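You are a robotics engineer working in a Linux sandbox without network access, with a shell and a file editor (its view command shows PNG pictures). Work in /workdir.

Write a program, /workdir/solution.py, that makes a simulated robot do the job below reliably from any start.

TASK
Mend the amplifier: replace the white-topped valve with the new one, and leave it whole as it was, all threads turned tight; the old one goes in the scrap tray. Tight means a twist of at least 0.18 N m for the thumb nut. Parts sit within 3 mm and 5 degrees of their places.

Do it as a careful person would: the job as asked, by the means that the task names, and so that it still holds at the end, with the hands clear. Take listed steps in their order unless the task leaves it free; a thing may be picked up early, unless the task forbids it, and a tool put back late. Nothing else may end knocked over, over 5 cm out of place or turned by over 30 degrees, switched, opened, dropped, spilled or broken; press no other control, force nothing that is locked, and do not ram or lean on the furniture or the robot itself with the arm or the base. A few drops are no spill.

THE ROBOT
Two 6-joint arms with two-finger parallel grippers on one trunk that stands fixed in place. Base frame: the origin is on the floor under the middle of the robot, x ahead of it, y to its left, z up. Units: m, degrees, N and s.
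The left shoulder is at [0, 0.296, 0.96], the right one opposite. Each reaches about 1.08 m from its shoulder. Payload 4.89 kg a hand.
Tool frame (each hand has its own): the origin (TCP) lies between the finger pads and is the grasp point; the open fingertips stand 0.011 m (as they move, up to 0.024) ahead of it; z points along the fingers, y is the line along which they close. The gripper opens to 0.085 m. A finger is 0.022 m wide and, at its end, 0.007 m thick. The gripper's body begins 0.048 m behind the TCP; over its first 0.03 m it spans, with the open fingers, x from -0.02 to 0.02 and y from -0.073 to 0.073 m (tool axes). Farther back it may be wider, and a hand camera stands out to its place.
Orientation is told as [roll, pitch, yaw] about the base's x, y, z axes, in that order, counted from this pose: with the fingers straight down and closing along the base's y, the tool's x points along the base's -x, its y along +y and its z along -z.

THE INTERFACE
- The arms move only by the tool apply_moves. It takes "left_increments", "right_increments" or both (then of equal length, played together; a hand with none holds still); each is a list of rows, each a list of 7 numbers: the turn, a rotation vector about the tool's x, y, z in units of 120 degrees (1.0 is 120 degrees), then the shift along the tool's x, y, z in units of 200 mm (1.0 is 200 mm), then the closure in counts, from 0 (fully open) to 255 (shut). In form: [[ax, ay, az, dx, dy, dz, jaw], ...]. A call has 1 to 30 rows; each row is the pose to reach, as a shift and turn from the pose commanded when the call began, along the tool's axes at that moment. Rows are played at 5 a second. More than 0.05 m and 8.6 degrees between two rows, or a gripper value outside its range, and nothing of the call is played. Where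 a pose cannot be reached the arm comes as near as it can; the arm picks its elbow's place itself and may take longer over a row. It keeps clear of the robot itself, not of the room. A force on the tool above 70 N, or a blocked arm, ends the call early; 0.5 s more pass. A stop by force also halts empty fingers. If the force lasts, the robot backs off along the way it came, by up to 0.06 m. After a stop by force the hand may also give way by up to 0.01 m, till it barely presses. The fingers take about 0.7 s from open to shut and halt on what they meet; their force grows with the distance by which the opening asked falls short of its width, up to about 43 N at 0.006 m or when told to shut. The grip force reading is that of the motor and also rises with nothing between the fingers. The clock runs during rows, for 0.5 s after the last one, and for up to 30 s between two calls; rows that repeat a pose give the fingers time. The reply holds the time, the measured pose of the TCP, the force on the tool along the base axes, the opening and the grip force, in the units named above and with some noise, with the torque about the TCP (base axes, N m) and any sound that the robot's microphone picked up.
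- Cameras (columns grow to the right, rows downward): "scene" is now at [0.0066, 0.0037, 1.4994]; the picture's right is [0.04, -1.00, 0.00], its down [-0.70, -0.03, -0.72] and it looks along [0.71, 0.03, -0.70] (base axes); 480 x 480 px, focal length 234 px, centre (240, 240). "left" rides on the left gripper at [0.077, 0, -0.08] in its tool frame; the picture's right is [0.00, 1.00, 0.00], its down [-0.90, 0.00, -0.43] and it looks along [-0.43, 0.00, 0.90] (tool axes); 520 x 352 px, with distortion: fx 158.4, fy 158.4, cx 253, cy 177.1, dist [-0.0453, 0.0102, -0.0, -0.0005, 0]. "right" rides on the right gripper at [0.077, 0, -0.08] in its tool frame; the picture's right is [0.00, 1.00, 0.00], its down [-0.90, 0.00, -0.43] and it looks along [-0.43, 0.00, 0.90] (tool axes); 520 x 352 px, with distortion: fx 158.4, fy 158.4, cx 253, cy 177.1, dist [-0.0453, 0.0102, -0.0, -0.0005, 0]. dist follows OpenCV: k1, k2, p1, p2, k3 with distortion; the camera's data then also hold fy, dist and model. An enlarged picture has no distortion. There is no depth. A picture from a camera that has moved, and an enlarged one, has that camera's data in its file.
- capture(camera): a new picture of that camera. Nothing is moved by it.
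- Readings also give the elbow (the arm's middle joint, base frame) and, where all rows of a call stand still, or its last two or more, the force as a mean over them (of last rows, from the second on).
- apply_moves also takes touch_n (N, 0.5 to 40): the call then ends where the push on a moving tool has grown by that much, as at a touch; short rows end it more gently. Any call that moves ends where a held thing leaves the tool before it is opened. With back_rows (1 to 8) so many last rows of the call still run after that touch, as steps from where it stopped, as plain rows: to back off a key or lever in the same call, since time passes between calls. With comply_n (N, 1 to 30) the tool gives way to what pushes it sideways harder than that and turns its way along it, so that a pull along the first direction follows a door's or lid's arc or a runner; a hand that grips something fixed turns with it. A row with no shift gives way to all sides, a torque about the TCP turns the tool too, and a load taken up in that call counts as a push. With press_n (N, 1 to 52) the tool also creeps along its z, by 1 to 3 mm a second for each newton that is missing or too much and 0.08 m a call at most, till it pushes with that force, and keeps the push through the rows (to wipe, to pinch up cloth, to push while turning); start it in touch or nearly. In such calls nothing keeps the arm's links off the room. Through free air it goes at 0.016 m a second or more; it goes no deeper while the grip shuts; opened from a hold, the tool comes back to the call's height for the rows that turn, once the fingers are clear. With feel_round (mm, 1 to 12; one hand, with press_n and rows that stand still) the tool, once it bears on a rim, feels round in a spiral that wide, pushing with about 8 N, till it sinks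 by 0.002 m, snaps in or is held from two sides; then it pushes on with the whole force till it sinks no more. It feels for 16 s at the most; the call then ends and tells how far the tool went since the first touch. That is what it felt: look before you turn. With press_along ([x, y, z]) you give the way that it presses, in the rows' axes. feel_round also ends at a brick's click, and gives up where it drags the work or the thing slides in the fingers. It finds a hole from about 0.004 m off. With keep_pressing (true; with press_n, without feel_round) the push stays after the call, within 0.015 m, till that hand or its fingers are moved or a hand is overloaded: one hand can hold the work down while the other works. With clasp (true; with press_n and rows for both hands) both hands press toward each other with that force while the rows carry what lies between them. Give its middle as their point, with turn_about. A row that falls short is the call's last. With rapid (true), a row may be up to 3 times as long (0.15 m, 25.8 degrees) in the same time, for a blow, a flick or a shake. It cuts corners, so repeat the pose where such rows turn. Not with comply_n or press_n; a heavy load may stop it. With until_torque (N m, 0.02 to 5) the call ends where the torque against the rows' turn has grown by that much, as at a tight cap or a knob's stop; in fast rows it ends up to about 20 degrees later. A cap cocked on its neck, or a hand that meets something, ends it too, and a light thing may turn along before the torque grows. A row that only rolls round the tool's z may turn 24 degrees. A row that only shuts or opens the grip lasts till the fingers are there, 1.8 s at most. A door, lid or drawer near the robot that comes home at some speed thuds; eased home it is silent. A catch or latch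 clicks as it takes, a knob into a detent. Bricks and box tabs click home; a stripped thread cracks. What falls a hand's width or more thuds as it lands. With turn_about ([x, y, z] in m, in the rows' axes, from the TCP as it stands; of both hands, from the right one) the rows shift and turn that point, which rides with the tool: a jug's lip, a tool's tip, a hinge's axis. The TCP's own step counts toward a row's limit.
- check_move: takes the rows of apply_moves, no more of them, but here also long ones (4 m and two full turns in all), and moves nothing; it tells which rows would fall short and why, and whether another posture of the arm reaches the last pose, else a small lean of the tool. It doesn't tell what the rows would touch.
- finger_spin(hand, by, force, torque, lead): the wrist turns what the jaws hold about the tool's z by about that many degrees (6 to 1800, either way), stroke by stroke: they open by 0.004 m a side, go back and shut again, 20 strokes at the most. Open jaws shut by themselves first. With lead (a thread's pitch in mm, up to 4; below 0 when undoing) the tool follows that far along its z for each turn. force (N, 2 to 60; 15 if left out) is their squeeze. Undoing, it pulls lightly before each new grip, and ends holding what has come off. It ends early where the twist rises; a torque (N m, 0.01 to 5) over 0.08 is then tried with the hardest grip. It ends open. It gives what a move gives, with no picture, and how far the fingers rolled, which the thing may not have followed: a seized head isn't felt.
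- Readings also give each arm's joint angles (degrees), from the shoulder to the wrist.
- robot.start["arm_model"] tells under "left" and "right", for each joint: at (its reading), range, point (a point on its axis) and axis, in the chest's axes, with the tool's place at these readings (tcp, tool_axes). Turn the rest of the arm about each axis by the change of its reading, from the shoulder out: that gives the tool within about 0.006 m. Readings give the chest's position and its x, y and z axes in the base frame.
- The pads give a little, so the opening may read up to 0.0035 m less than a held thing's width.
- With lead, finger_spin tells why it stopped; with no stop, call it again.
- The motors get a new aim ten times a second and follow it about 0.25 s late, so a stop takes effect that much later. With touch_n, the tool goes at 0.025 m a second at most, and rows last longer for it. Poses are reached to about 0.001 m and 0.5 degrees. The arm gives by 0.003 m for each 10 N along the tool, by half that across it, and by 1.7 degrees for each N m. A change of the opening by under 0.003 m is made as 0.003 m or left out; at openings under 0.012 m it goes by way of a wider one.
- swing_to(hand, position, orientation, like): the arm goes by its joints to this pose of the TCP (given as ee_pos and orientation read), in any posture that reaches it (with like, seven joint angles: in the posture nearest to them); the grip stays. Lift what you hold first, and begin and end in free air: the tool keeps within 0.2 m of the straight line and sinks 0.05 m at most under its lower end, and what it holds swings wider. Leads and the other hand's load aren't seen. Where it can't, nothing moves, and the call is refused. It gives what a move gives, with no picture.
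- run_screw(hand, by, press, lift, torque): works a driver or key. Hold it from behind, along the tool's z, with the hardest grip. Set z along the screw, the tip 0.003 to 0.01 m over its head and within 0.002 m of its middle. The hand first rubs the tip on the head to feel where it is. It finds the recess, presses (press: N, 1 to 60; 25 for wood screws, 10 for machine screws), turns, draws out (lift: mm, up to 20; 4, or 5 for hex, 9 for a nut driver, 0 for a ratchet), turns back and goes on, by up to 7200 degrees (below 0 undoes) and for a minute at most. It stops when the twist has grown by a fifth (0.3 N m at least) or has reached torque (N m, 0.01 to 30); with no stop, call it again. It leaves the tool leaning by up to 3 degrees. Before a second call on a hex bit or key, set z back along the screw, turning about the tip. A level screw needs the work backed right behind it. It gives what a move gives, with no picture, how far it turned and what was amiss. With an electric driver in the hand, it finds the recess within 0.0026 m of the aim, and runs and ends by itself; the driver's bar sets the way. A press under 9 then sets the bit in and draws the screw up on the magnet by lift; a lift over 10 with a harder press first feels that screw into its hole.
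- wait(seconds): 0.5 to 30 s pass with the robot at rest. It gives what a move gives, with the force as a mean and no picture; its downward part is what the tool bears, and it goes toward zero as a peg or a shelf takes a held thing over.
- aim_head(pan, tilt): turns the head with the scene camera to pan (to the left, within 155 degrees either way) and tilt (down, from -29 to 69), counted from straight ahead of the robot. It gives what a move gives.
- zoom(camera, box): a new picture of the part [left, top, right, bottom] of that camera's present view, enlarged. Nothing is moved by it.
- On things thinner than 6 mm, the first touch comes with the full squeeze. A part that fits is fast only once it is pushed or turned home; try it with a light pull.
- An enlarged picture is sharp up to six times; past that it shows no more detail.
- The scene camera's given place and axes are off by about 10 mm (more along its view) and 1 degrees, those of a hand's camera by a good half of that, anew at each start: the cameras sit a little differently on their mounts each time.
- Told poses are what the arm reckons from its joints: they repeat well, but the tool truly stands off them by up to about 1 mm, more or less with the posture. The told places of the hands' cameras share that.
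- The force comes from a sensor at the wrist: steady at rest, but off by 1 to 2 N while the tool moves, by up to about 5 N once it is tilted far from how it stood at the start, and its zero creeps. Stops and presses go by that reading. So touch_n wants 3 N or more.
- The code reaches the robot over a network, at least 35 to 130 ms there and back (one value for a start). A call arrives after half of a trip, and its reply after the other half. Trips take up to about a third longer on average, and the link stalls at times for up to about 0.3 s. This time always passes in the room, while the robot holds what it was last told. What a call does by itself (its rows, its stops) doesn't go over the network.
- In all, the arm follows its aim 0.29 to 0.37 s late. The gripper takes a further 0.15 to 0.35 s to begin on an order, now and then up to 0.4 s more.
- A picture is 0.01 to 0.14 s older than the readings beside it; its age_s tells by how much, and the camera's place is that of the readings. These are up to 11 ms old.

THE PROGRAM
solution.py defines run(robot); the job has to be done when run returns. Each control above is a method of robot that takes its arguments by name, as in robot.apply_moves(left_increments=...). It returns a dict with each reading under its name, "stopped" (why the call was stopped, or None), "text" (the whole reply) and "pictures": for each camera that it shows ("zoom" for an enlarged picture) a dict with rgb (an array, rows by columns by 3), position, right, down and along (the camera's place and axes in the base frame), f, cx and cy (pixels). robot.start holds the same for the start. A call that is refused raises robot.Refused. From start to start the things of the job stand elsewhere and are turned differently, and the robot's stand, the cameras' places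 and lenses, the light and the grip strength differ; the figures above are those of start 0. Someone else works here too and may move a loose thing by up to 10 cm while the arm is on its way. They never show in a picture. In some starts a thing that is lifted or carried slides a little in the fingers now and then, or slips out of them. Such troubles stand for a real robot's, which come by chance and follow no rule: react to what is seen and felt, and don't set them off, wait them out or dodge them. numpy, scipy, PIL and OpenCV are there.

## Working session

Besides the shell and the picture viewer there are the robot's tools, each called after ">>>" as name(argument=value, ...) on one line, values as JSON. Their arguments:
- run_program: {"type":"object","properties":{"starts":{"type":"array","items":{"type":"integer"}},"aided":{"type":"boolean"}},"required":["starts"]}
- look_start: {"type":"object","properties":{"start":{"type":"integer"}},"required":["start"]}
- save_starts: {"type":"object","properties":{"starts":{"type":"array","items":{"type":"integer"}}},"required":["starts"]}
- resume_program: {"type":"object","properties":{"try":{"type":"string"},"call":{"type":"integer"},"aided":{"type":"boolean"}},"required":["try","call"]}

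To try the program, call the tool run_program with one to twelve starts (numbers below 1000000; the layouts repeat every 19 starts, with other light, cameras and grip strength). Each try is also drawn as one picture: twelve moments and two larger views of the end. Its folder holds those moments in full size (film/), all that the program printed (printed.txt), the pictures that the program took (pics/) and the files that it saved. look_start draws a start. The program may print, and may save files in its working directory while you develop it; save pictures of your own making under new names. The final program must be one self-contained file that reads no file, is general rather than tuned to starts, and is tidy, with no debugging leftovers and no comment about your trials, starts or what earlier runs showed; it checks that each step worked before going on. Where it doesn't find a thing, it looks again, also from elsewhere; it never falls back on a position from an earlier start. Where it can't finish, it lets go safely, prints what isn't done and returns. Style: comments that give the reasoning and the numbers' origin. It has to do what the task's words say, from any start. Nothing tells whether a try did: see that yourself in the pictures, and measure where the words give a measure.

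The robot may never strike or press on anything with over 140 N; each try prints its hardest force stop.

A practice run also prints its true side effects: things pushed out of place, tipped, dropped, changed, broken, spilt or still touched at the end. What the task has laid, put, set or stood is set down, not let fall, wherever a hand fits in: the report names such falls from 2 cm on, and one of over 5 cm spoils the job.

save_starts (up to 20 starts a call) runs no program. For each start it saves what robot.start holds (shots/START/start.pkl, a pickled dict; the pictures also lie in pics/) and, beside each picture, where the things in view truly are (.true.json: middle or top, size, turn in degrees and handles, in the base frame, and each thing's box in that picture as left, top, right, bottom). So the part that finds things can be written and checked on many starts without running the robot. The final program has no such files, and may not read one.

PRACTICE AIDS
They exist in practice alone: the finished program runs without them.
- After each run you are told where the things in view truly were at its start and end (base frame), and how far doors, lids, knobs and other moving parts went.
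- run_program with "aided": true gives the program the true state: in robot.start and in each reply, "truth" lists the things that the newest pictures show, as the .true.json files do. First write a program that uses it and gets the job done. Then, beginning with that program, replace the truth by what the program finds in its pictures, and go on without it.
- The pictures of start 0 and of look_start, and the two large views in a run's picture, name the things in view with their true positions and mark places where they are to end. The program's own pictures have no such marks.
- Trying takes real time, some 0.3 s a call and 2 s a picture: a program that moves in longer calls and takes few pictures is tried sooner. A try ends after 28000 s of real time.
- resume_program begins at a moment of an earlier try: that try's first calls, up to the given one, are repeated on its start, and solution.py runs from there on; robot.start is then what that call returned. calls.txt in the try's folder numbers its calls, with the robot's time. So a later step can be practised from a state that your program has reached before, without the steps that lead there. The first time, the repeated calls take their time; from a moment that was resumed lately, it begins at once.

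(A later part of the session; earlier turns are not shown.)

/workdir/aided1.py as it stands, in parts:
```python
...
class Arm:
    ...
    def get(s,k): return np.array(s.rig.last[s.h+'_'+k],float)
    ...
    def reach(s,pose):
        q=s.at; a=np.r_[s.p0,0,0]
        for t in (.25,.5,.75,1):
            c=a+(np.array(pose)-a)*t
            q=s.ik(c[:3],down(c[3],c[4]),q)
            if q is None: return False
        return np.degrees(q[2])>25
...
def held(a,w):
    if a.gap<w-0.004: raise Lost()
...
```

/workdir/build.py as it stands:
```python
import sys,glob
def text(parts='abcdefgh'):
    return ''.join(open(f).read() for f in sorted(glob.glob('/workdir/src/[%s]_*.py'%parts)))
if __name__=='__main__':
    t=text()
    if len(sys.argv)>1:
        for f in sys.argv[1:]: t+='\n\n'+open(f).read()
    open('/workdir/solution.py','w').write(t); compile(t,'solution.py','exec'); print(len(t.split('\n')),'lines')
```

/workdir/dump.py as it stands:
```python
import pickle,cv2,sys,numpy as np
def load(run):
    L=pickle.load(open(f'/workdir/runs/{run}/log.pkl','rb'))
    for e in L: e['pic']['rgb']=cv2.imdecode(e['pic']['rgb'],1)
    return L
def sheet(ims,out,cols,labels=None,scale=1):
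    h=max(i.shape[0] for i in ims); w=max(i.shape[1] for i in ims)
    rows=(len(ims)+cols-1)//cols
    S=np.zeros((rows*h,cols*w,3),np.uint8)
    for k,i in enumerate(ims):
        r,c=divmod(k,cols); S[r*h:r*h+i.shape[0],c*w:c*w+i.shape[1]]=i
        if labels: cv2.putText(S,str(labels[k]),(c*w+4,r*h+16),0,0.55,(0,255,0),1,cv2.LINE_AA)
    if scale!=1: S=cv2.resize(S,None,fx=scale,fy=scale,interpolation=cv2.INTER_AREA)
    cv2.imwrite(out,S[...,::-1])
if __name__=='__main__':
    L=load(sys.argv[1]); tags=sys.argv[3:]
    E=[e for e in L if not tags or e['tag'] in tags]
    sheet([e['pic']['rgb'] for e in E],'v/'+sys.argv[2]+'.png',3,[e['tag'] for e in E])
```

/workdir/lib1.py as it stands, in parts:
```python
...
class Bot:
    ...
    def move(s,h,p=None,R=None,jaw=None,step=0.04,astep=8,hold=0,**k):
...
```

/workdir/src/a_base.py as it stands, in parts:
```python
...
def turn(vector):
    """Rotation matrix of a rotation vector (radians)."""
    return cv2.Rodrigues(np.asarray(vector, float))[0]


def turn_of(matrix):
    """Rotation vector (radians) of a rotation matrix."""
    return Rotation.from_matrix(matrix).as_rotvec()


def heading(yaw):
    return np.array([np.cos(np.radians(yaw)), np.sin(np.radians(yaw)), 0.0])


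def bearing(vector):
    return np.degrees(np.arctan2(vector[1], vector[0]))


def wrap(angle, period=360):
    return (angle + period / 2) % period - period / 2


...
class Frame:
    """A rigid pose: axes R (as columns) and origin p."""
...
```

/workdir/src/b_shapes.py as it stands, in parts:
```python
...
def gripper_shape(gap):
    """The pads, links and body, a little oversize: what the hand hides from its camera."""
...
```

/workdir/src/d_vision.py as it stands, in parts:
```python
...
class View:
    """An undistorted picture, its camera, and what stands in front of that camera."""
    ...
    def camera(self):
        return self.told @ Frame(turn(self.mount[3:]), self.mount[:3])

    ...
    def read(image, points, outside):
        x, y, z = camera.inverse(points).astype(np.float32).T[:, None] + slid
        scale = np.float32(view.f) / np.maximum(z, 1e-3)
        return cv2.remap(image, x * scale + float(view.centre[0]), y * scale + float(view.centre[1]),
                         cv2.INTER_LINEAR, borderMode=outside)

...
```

```bash
cd /workdir; python3 - <<'E'
import pickle,numpy as np
s=pickle.load(open('shots/4/start.pkl','rb'))
print(s.keys()); print(s['arm_model']); print({k:{a:b for a,b in v.items() if a!='rgb'} for k,v in s['pictures'].items()})
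E
grep -h -i "spin" -A3 runs/00[3-6]*/printed.txt | cut -c1-400 | head -30; head -30 runs/013_start1/calls.txt | cut -c1-200
```

```text
dict_keys(['stopped', 'text', 'time_s', 'left_ee_pos', 'left_orientation', 'left_ft_force', 'left_ft_torque', 'left_finger_gap', 'left_gripper_force', 'left_joint angles', 'left_elbow', 'right_ee_pos', 'right_orientation', 'right_ft_force', 'right_ft_torque', 'right_finger_gap', 'right_gripper_force', 'right_joint angles', 'right_elbow', 'chest position', 'chest axes', 'head pan, tilt', 'pictures', 'arm_model'])
{'left': {'at': [-34.12, -30.5, 0.0, 97.75, 67.24, 90.07, -34.07], 'range': [[-170.0, 170.0], [-95.0, 112.0], [0.0, 0.0], [2.0, 164.0], [-66.0, 273.0], [-170.0, 170.0], [-175.0, 175.0]], 'point': [[0.06, 0.42, 0.0], [0.1374, 0.3058, 0.0], [0.1374, 0.3058, 0.0], [-0.1146, 0.2932, 0.3662], [0.1846, 0.496, 0.5178], [0.2559, 0.3909, 0.5178], [0.3386, 0.4471, 0.4177]], 'axis': [[0.0, 0.0, -1.0], [-0.561, 0.8278, 0.0], [0.0, 0.0, 0.0], [-0.561, 0.8278, 0.0], [0.561, -0.8278, 0.0], [0.8278, 0.561, -0.0003], [0.0008, -0.0008, 1.0]], 'slides': [False, False, False, False, False, False, False], 'tcp': [0.3385, 0.4472, 0.2757], 'tool_axes': [[-1.0, -0.001, 0.0008], [-0.001, 1.0, 0.0008], [-0.0008, 0.0008, -1.0]]}, 'right': {'at': [38.84, 5.86, 0.0, 73.35, 79.2, 90.03, 38.75], 'range': [[-170.0, 170.0], [-95.0, 112.0], [0.0, 0.0], [2.0, 164.0], [-66.0, 273.0], [-170.0, 170.0], [-175.0, 175.0]], 'point': [[0.06, -0.42, 0.0], [-0.0265, -0.3125, 0.0], [-0.0265, -0.3125, 0.0], [0.0894, -0.3873, 0.4228], [0.3894, -0.1458, 0.4962], [0.3097, -0.0469, 0.4962], [0.3876, 0.0157, 0.3961]], 'axis': [[0.0, 0.0, 1.0], [-0.6271, 0.7789, 0.0], [0.0, 0.0, 0.0], [-0.6271, 0.7789, 0.0], [0.6271, -0.7789, 0.0], [-0.7789, -0.6271, 0.0002], [0.0002, -0.0005, -1.0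]], 'slides': [False, False, False, False, False, False, False], 'tcp': [0.3877, 0.0157, 0.2541], 'tool_axes': [[-1.0, -0.0015, -0.0002], [-0.0015, 1.0, -0.0005], [0.0002, -0.0005, -1.0]]}}
{'scene': {'position': array([-0.0131,  0.0627,  1.5056]), 'right': array([ 0.6518, -0.7584,  0.    ]), 'down': array([-0.493 , -0.4237, -0.7599]), 'along': array([ 0.5763,  0.4953, -0.65  ]), 'f': 186.9, 'cx': 240.0, 'cy': 240.0, 'age_s': 0.035}, 'right': {'position': array([0.3111, 0.0163, 1.2956]), 'right': array([-0.0027,  1.    , -0.0011]), 'down': array([0.9023, 0.0029, 0.431 ]), 'along': array([ 4.310e-01,  2.000e-04, -9.023e-01]), 'f': 158.4, 'cx': 253.0, 'cy': 177.1, 'fy': 158.4, 'dist': array([-0.0453,  0.0102, -0.    , -0.0005,  0.    ]), 'model': 'radial', 'age_s': 0.02}, 'left': {'position': array([0.2623, 0.4464, 1.3171]), 'right': array([-2.7e-03,  1.0e+00, -1.0e-04]), 'down': array([0.9027, 0.0025, 0.4303]), 'along': array([ 0.4303,  0.0011, -0.9027]), 'f': 158.4, 'cx': 253.0, 'cy': 177.1, 'fy': 158.4, 'dist': array([-0.0453,  0.0102, -0.    , -0.0005,  0.    ]), 'model': 'radial', 'age_s': 0.027}}
spin t 108.0 right [0.7321, -0.1689, 1.0201] [-0.2, 0.4, 2.6] F [-0.5, 0.2, 0.4] T [-0.04, -0.07, 0.0] gap 0.0388 0.1 None
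{'name': 'thumb nut', 'centre': [0.732, -0.17, 1.0], 'size': [0.026, 0.026, 0.014], 'yaw': -87.0, 'tilt': 0, 'foot_top_z': [0.993, 1.007]}
time_s: 174.9
 [('stopped', None), ('time_s', 174.9), ('fingers rolled', -720.0), ('strokes', 6), ('truth', [{'name': 'guitar amplifier', 'centre': [0.753, -0.169, 0.926], 'size': [0.25, 0.149, 0.152], 'yaw': -87.0, 'tilt': 0, 'foot_top_z': [0.85, 1.002]}, {'name': 'valve cage', 'centre': [0.732, -0.17, 0.948], 'size': [0.156, 0.056, 0.086], 'yaw': -87.0, 'tilt': 0, 'foot_top_z': [0.905, 0.991]}, {'name': 'brow
spin t 174.9 right [0.7317, -0.1689, 1.022] [-0.3, 0.8, 2.7] F [-0.9, -0.2, 0.1] T [0.03, -0.14, 0.0] gap 0.0388 0.1 None
{'name': 'thumb nut', 'centre': [0.732, -0.17, 1.002], 'size': [0.026, 0.026, 0.014], 'yaw': -88.0, 'tilt': 0, 'foot_top_z': [0.995, 1.009]}
time_s: 241.3
 [('stopped', None), ('time_s', 241.3), ('fingers rolled', -720.0), ('strokes', 6), ('truth', [{'name': 'guitar amplifier', 'centre': [0.753, -0.169, 0.926], 'size': [0.25, 0.149, 0.152], 'yaw': -87.0, 'tilt': 0, 'foot_top_z': [0.85, 1.002]}, {'name': 'valve cage', 'centre': [0.732, -0.17, 0.948], 'size': [0.156, 0.056, 0.086], 'yaw': -87.0, 'tilt': 0, 'foot_top_z': [0.905, 0.991]}, {'name': 'brow
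spin t 241.3 right [0.732, -0.1688, 1.0242] [-0.3, 1.4, 3.0] F [-0.7, 0.2, 0.5] T [-0.04, -0.09, 0.03] gap 0.0388 0.0 None
{'name': 'thumb nut', 'centre': [0.732, -0.17, 1.004], 'size': [0.026, 0.026, 0.014], 'yaw': -89.0, 'tilt': 0, 'foot_top_z': [0.997, 1.011]}
time_s: 297.1
 [('stopped', 'it has come off its thread and is still held'), ('time_s', 297.1), ('fingers rolled', -419.0), ('strokes', 7), ('truth', [{'name': 'guitar amplifier', 'centre': [0.753, -0.169, 0.926], 'size': [0.25, 0.149, 0.152], 'yaw': -87.0, 'tilt': 0, 'foot_top_z': [0.85, 1.002]}, {'name': 'valve cage', 'centre': [0.732, -0.17, 0.948], 'size': [0.156, 0.056, 0.086], 'yaw': -87.0, 'tilt': 0, 'fo
spin t 297.1 right [0.7325, -0.1689, 1.0302] [1.1, 0.4, 79.8] F [-1.0, 0.3, 0.2] T [-0.03, -0.13, 0.0] gap 0.026 42.4 it has come off its thread and is still held
{'name': 'thumb nut', 'centre': [0.732, -0.169, 1.009], 'size': [0.026, 0.026, 0.014], 'yaw': -98.0, 'tilt': 1, 'foot_top_z': [1.002, 1.017]}
1 0.1 s zoom
2 2.2 s apply_moves
3 4.4 s apply_moves
4 8.1 s apply_moves
5 8.1 s zoom
6 11.4 s apply_moves
7 11.5 s zoom
8 11.6 s zoom
9 11.6 s capture
10 14.7 s apply_moves
11 14.7 s zoom
12 18.0 s apply_moves
13 18.1 s zoom
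14 20.7 s apply_moves
15 20.8 s capture
16 20.8 s zoom
17 22.9 s apply_moves
18 25.9 s apply_moves
19 25.9 s zoom
20 26.8 s apply_moves
21 29.0 s apply_moves
22 29.9 s apply_moves
23 29.9 s zoom
24 31.8 s apply_moves
25 33.9 s apply_moves
26 34.7 s apply_moves
27 35.5 s apply_moves
28 36.4 s apply_moves
29 37.2 s apply_moves
30 38.0 s apply_moves
```

```bash
cd /workdir; cat > src/e_arms.py <<'E'


# ---------------------------------------------------------------- the robot

class Trouble(Exception):
    """A step cannot be finished."""


class Slipped(Exception):
    """The thing that was held has left the fingers."""


def tool_axes(orientation):
    return Rotation.from_euler("xyz", orientation, degrees=True).as_matrix() @ TOOL_DOWN


def orientation_of(tool):
    return Rotation.from_matrix(tool.R @ TOOL_DOWN).as_euler("xyz", degrees=True)


def hand_at(point, yaw, lean=0, ahead=0):
    """The tool pose that has the point so far ahead of the TCP.  With a lean the
    fingers point down and towards the heading yaw."""
    axes = tool_axes([0, -lean, yaw])
    return Frame(axes, point - ahead * axes[:, 2])


def drawn_back(tool, distance):
    return tool.moved(-distance * tool.R[:, 2])


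def at_height(tool, z):
    return tool.moved(UP * (z - tool.p[2]))


class Rig:
    """The robot's controls with its latest readings, and the head camera."""

    def __init__(self, robot):
        self.robot, self.readings = robot, robot.start
        self.head_picture, self.head_mount = robot.start["pictures"]["scene"], np.zeros(6)
        self.left, self.right = Arm(self, "left"), Arm(self, "right")

    def call(self, name, **arguments):
        try:
            reply = getattr(self.robot, name)(**arguments)
        except self.robot.Refused as refusal:
            raise Trouble(f"{name} was refused: {refusal}") from refusal
        if "left_ee_pos" in reply:
            self.readings = reply
        return reply

    def zoom(self, camera, whole, point, radius):
        """An enlarged picture of a ball round the point; whole tells the camera's present view."""
        local = np.array([whole["right"], whole["down"], whole["along"]]) @ (point - whole["position"])
        size, depth = np.array(whole["rgb"].shape[1::-1]), max(local[2], 0.03)
        centre = np.array([whole["cx"], whole["cy"]]) + whole["f"] * local[:2] / depth
        half = size / 2 * np.clip(2 * whole["f"] * radius / depth / size[1], 1 / 6, 1)    # sharp up to 6 times
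        centre = np.clip(centre, half, size - half)
        box = [int(round(x)) for x in (*(centre - half), *(centre + half))]
        return self.call("zoom", camera=camera, box=box)["pictures"]["zoom"]

    def look(self, point, radius):
        return View(self.zoom("scene", self.head_picture, point, radius), self.head_mount)

    def face(self, point):
        way = point - self.head_picture["position"]
        tilt = np.degrees(np.arctan2(-way[2], np.hypot(*way[:2])))
        self.call("aim_head", pan=float(bearing(way)), tilt=float(np.clip(tilt, 0, 65)))
        self.head_picture = self.call("capture", camera="scene")["pictures"]["scene"]


class Arm:
    """One arm with its gripper and camera.  Moves are checked on the arm's own model
    first, because a pose out of reach is not refused but silently missed."""

    MOVING = [0, 1, 3, 4, 5, 6]             # the third of the seven joint readings is a dummy

    def __init__(self, rig, side):
        self.rig, self.side = rig, side
        start, model = rig.readings, rig.readings["arm_model"][side]
        chest = Frame(np.array(start["chest axes"]).T, start["chest position"])
        self.first_joints, self.first_tool = np.radians(model["at"])[self.MOVING], self.tool
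        self.limits = np.radians(np.array(model["range"])[self.MOVING] + [5, -5])
        self.limits[2, 0] = np.radians(25)  # a straighter elbow hardly moves the tool any more
        self.pivots = chest(np.array(model["point"])[self.MOVING])
        self.axes = np.array(model["axis"])[self.MOVING] @ chest.R.T
        self.axes /= np.linalg.norm(self.axes, axis=1, keepdims=True)
        self.picture, self.mount, self.calibrated = start["pictures"][side], np.zeros(6), False
        self.jaw, self.load = 0.0, None     # load: the width of what is held

    def reading(self, name):
        return np.array(self.rig.readings[f"{self.side}_{name}"], float)

    @property
    def tool(self):
        return Frame(tool_axes(self.reading("orientation")), self.reading("ee_pos"))

    @property
    def joints(self):
        return np.radians(self.reading("joint angles"))[self.MOVING]

    @property
    def gap(self):
        return float(self.reading("finger_gap"))

    def look(self, point, radius, screens=()):
        moved = self.tool @ self.first_tool.inverse
        whole = dict(self.picture, position=moved(self.picture["position"]),
                     **{axis: moved.R @ self.picture[axis] for axis in ("right", "down", "along")})
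        screens = [(gripper_shape(self.gap), self.tool), *screens]
        return View(self.rig.zoom(self.side, whole, point, radius), self.mount, screens)

    def solve(self, tool, joints):
        """Joint angles for a tool pose, near the given ones; None where there are none."""
        for _ in range(25):
            R, t, pivots, axes = np.eye(3), np.zeros(3), [], []
            for pivot, axis, angle in zip(self.pivots, self.axes, joints - self.first_joints):
                pivots.append(R @ pivot + t)
                axes.append(R @ axis)
                step = turn(axis * angle)
                R, t = R @ step, t + R @ (pivot - step @ pivot)
            p = R @ self.first_tool.p + t
            error = np.r_[tool.p - p, 0.3 * turn_of(tool.R @ (R @ self.first_tool.R).T)]
            if np.abs(error).max() < 5e-4:
                return joints
            jacobian = np.c_[np.cross(axes, p - np.array(pivots)), 0.3 * np.array(axes)].T
            change = np.linalg.solve(jacobian.T @ jacobian + 1e-4 * np.eye(6), jacobian.T @ error)
            joints = np.clip(joints + change / max(1, np.abs(change).max() / 0.4), *self.limits.T)
        return None

    def plan(self, targets, step=0.04, angle=8):
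        """Tool poses, a row apart, in straight lines through the targets; None if out of reach.
        The yaw goes the long way round where the short one would overwind the wrist."""
        poses, joints = [self.tool], self.joints
        for target in targets:
            a = np.r_[poses[-1].p, orientation_of(poses[-1])]
            way = np.r_[target.p, orientation_of(target)] - a
            for way[5] in (wrap(way[5]), wrap(way[5]) - np.copysign(360, wrap(way[5]))):
                n = int(max(1, np.ceil(np.linalg.norm(way[:3]) / step), np.ceil(np.abs(way[3:]).sum() / angle)))
                leg = [Frame(tool_axes(c[3:]), c[:3]) for c in a + way * np.arange(1, n + 1)[:, None] / n]
                reached = joints
                for pose in leg:
                    reached = None if reached is None else self.solve(pose, reached)
                if reached is not None:
                    break
            else:
                return None
            poses, joints = poses + leg, reached
        return poses[1:]

    def reaches(self, *targets):
        return self.plan(targets, 0.15, 25) is not None

    def play(self, rows, **options):
        """Rows of (turn in degrees, shift in m) in tool axes.  True if the call was stopped."""
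        rows = [[*(np.array(row[:3]) / 120).tolist(), *(np.array(row[3:]) / 0.2).tolist(), self.jaw] for row in rows]
        reply = self.rig.call("apply_moves", **{self.side + "_increments": rows}, **options)
        if self.load and not self.holds(self.load):
            self.load = None
            raise Slipped
        return bool(reply["stopped"])

    def go(self, *targets, step=0.04, **options):
        """Move through the targets.  True if a touch (touch_n) ended the move."""
        poses = self.plan(targets, step)
        if poses is None:
            raise Trouble(f"the {self.side} arm does not reach {np.round(targets[-1].p, 2)}")
        while poses:
            back, rows = self.tool.inverse, []
            while poses and len(rows) < 30 and (not rows or np.linalg.norm(rows[-1][:3]) < 160):
                pose = back @ poses.pop(0)
                rows.append([*np.degrees(turn_of(pose.R)), *pose.p])
            if self.play(rows, **options):
                if "touch_n" in options:
                    return True
                raise Trouble(f"the {self.side} arm was stopped: {self.rig.readings['stopped']}")
        if np.linalg.norm(self.tool.p - targets[-1].p) > 0.008:
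            raise Trouble(f"the {self.side} arm fell short of {np.round(targets[-1].p, 2)}")
        return False

    def settle(self, target):
        """Poses are met to about 1 mm; a second small move takes out most of that."""
        for _ in range(2):
            miss = self.tool.inverse @ target
            if np.linalg.norm(miss.p) > 0.0004 or np.degrees(np.linalg.norm(turn_of(miss.R))) > 0.4:
                self.go(target, step=0.01)

    def lift(self, height, step=0.01, **options):
        return self.go(self.tool.moved(UP * height), step=step, **options)

    def feel_down(self, depth):
        """Lower until something bears the hand or its load.  False if nothing did."""
        return self.lift(-depth, step=0.002, touch_n=3.5)

    def press_down(self, force, rows=10, **options):
        self.play([[0] * 6] * rows, press_n=force, press_along=(self.tool.R.T @ -UP).tolist(), **options)

    def open(self, gap):
        self.load = None
        if abs(gap - self.gap) > 0.002 or self.reading("gripper_force") > 5:
            self.jaw = float(np.clip((0.0853 - gap) / 0.000336, 0, 255))    # 0.336 mm a count
            self.play([[0] * 6])

    def close_on(self, width):
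        """Ask for 9 mm less than the width, which gives the full grip force.  True if it is held."""
        self.open(width - 0.009)
        self.load = width if self.holds(width) else None
        return bool(self.load)

    def holds(self, width):
        return -0.0045 < self.gap - width < 0.003    # the pads give by up to 3.5 mm

    def roll(self, angle, advance=0, **options):
        """Turn about the tool's z (positive does a thread up) while advancing along it."""
        n = int(np.ceil(abs(angle) / 23.5 + 1e-6))
        return self.play([[0, 0, angle * k / n, 0, 0, advance * k / n] for k in range(1, n + 1)], **options)

    def wind(self, wrist):
        """Roll until the last joint stands at this angle, counted like roll."""
        sense = np.sign(self.axes[5] @ self.first_tool.R[:, 2])
        self.roll(wrist - sense * np.degrees(self.joints[5]))
E
cat > /tmp/s.py <<'E'
exec(open('/workdir/off.py').read())
import json,glob
class RB: pass
def truth(k):
    T={}
    for f in glob.glob(f'shots/{k}/pics/*.true.json'):
        j=json.load(open(f)); 
        for t in (j if isinstance(j,list) else j.get('things',j.get('truth'))): T[t['name']]=t
    return T
for k in range(19):
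    rb=RB(); rb.start=pickle.load(open(f'shots/{k}/start.pkl','rb')); g=Rig(rb); T=truth(k); t=T['scrap']; ty=t['yaw']+90; c=np.array([*t['top'][:2],.87])
    out=[]; t0=time.time()
    for base in (0,180):
        for d in (-20,0,20):
            y=ty+base+d; lay=hand_at(c+0.018*heading(y),y,-52,0.01)
            ok=g.left.reaches(at_height(lay,1.03),lay)
            look=g.left.reaches(at_height(lay.moved(0.09*heading(y)),1.03))
            out.append(f'{base+d}:{int(ok)}{int(look)}')
    print(k,np.round(c[:2],2),round(ty),out,round(time.time()-t0,2))
E
python3 /tmp/s.py
```

```text
0 [0.78 0.16] 19 ['-20:00', '0:00', '20:00', '160:00', '180:11', '200:11'] 0.25
1 [0.62 0.24] 6 ['-20:10', '0:10', '20:10', '160:01', '180:11', '200:11'] 0.18
2 [0.68 0.29] -30 ['-20:10', '0:00', '20:00', '160:11', '180:11', '200:11'] 0.19
3 [0.75 0.28] 12 ['-20:00', '0:00', '20:00', '160:00', '180:11', '200:11'] 0.25
4 [0.28 0.65] 55 ['-20:11', '0:11', '20:11', '160:00', '180:00', '200:00'] 0.21
5 [0.62 0.3 ] 19 ['-20:10', '0:10', '20:11', '160:00', '180:11', '200:11'] 0.12
6 [0.76 0.17] -11 ['-20:00', '0:00', '20:00', '160:11', '180:00', '200:11'] 0.16
7 [0.76 0.24] 27 ['-20:00', '0:00', '20:00', '160:01', '180:11', '200:11'] 0.16
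8 [0.78 0.29] -6 ['-20:00', '0:00', '20:00', '160:11', '180:00', '200:11'] 0.17
9 [0.73 0.3 ] -19 ['-20:00', '0:00', '20:00', '160:11', '180:11', '200:00'] 0.17
10 [0.67 0.23] -6 ['-20:00', '0:00', '20:00', '160:11', '180:00', '200:11'] 0.17
11 [0.82 0.27] 33 ['-20:00', '0:00', '20:00', '160:11', '180:11', '200:11'] 0.14
12 [0.5  0.32] -8 ['-20:11', '0:11', '20:11', '160:01', '180:01', '200:01'] 0.11
13 [0.58 0.25] 14 ['-20:10', '0:10', '20:11', '160:00', '180:11', '200:11'] 0.12
14 [0.7  0.31] -17 ['-20:00', '0:00', '20:00', '160:11', '180:11', '200:00'] 0.17
15 [0.7  0.21] 4 ['-20:00', '0:00', '20:00', '160:01', '180:11', '200:11'] 0.16
16 [0.74 0.4 ] -18 ['-20:00', '0:00', '20:00', '160:11', '180:11', '200:00'] 0.17
17 [0.67 0.23] 19 ['-20:00', '0:00', '20:10', '160:00', '180:11', '200:11'] 0.16
18 [0.55 0.2 ] 4 ['-20:10', '0:10', '20:11', '160:01', '180:11', '200:11'] 0.1
```

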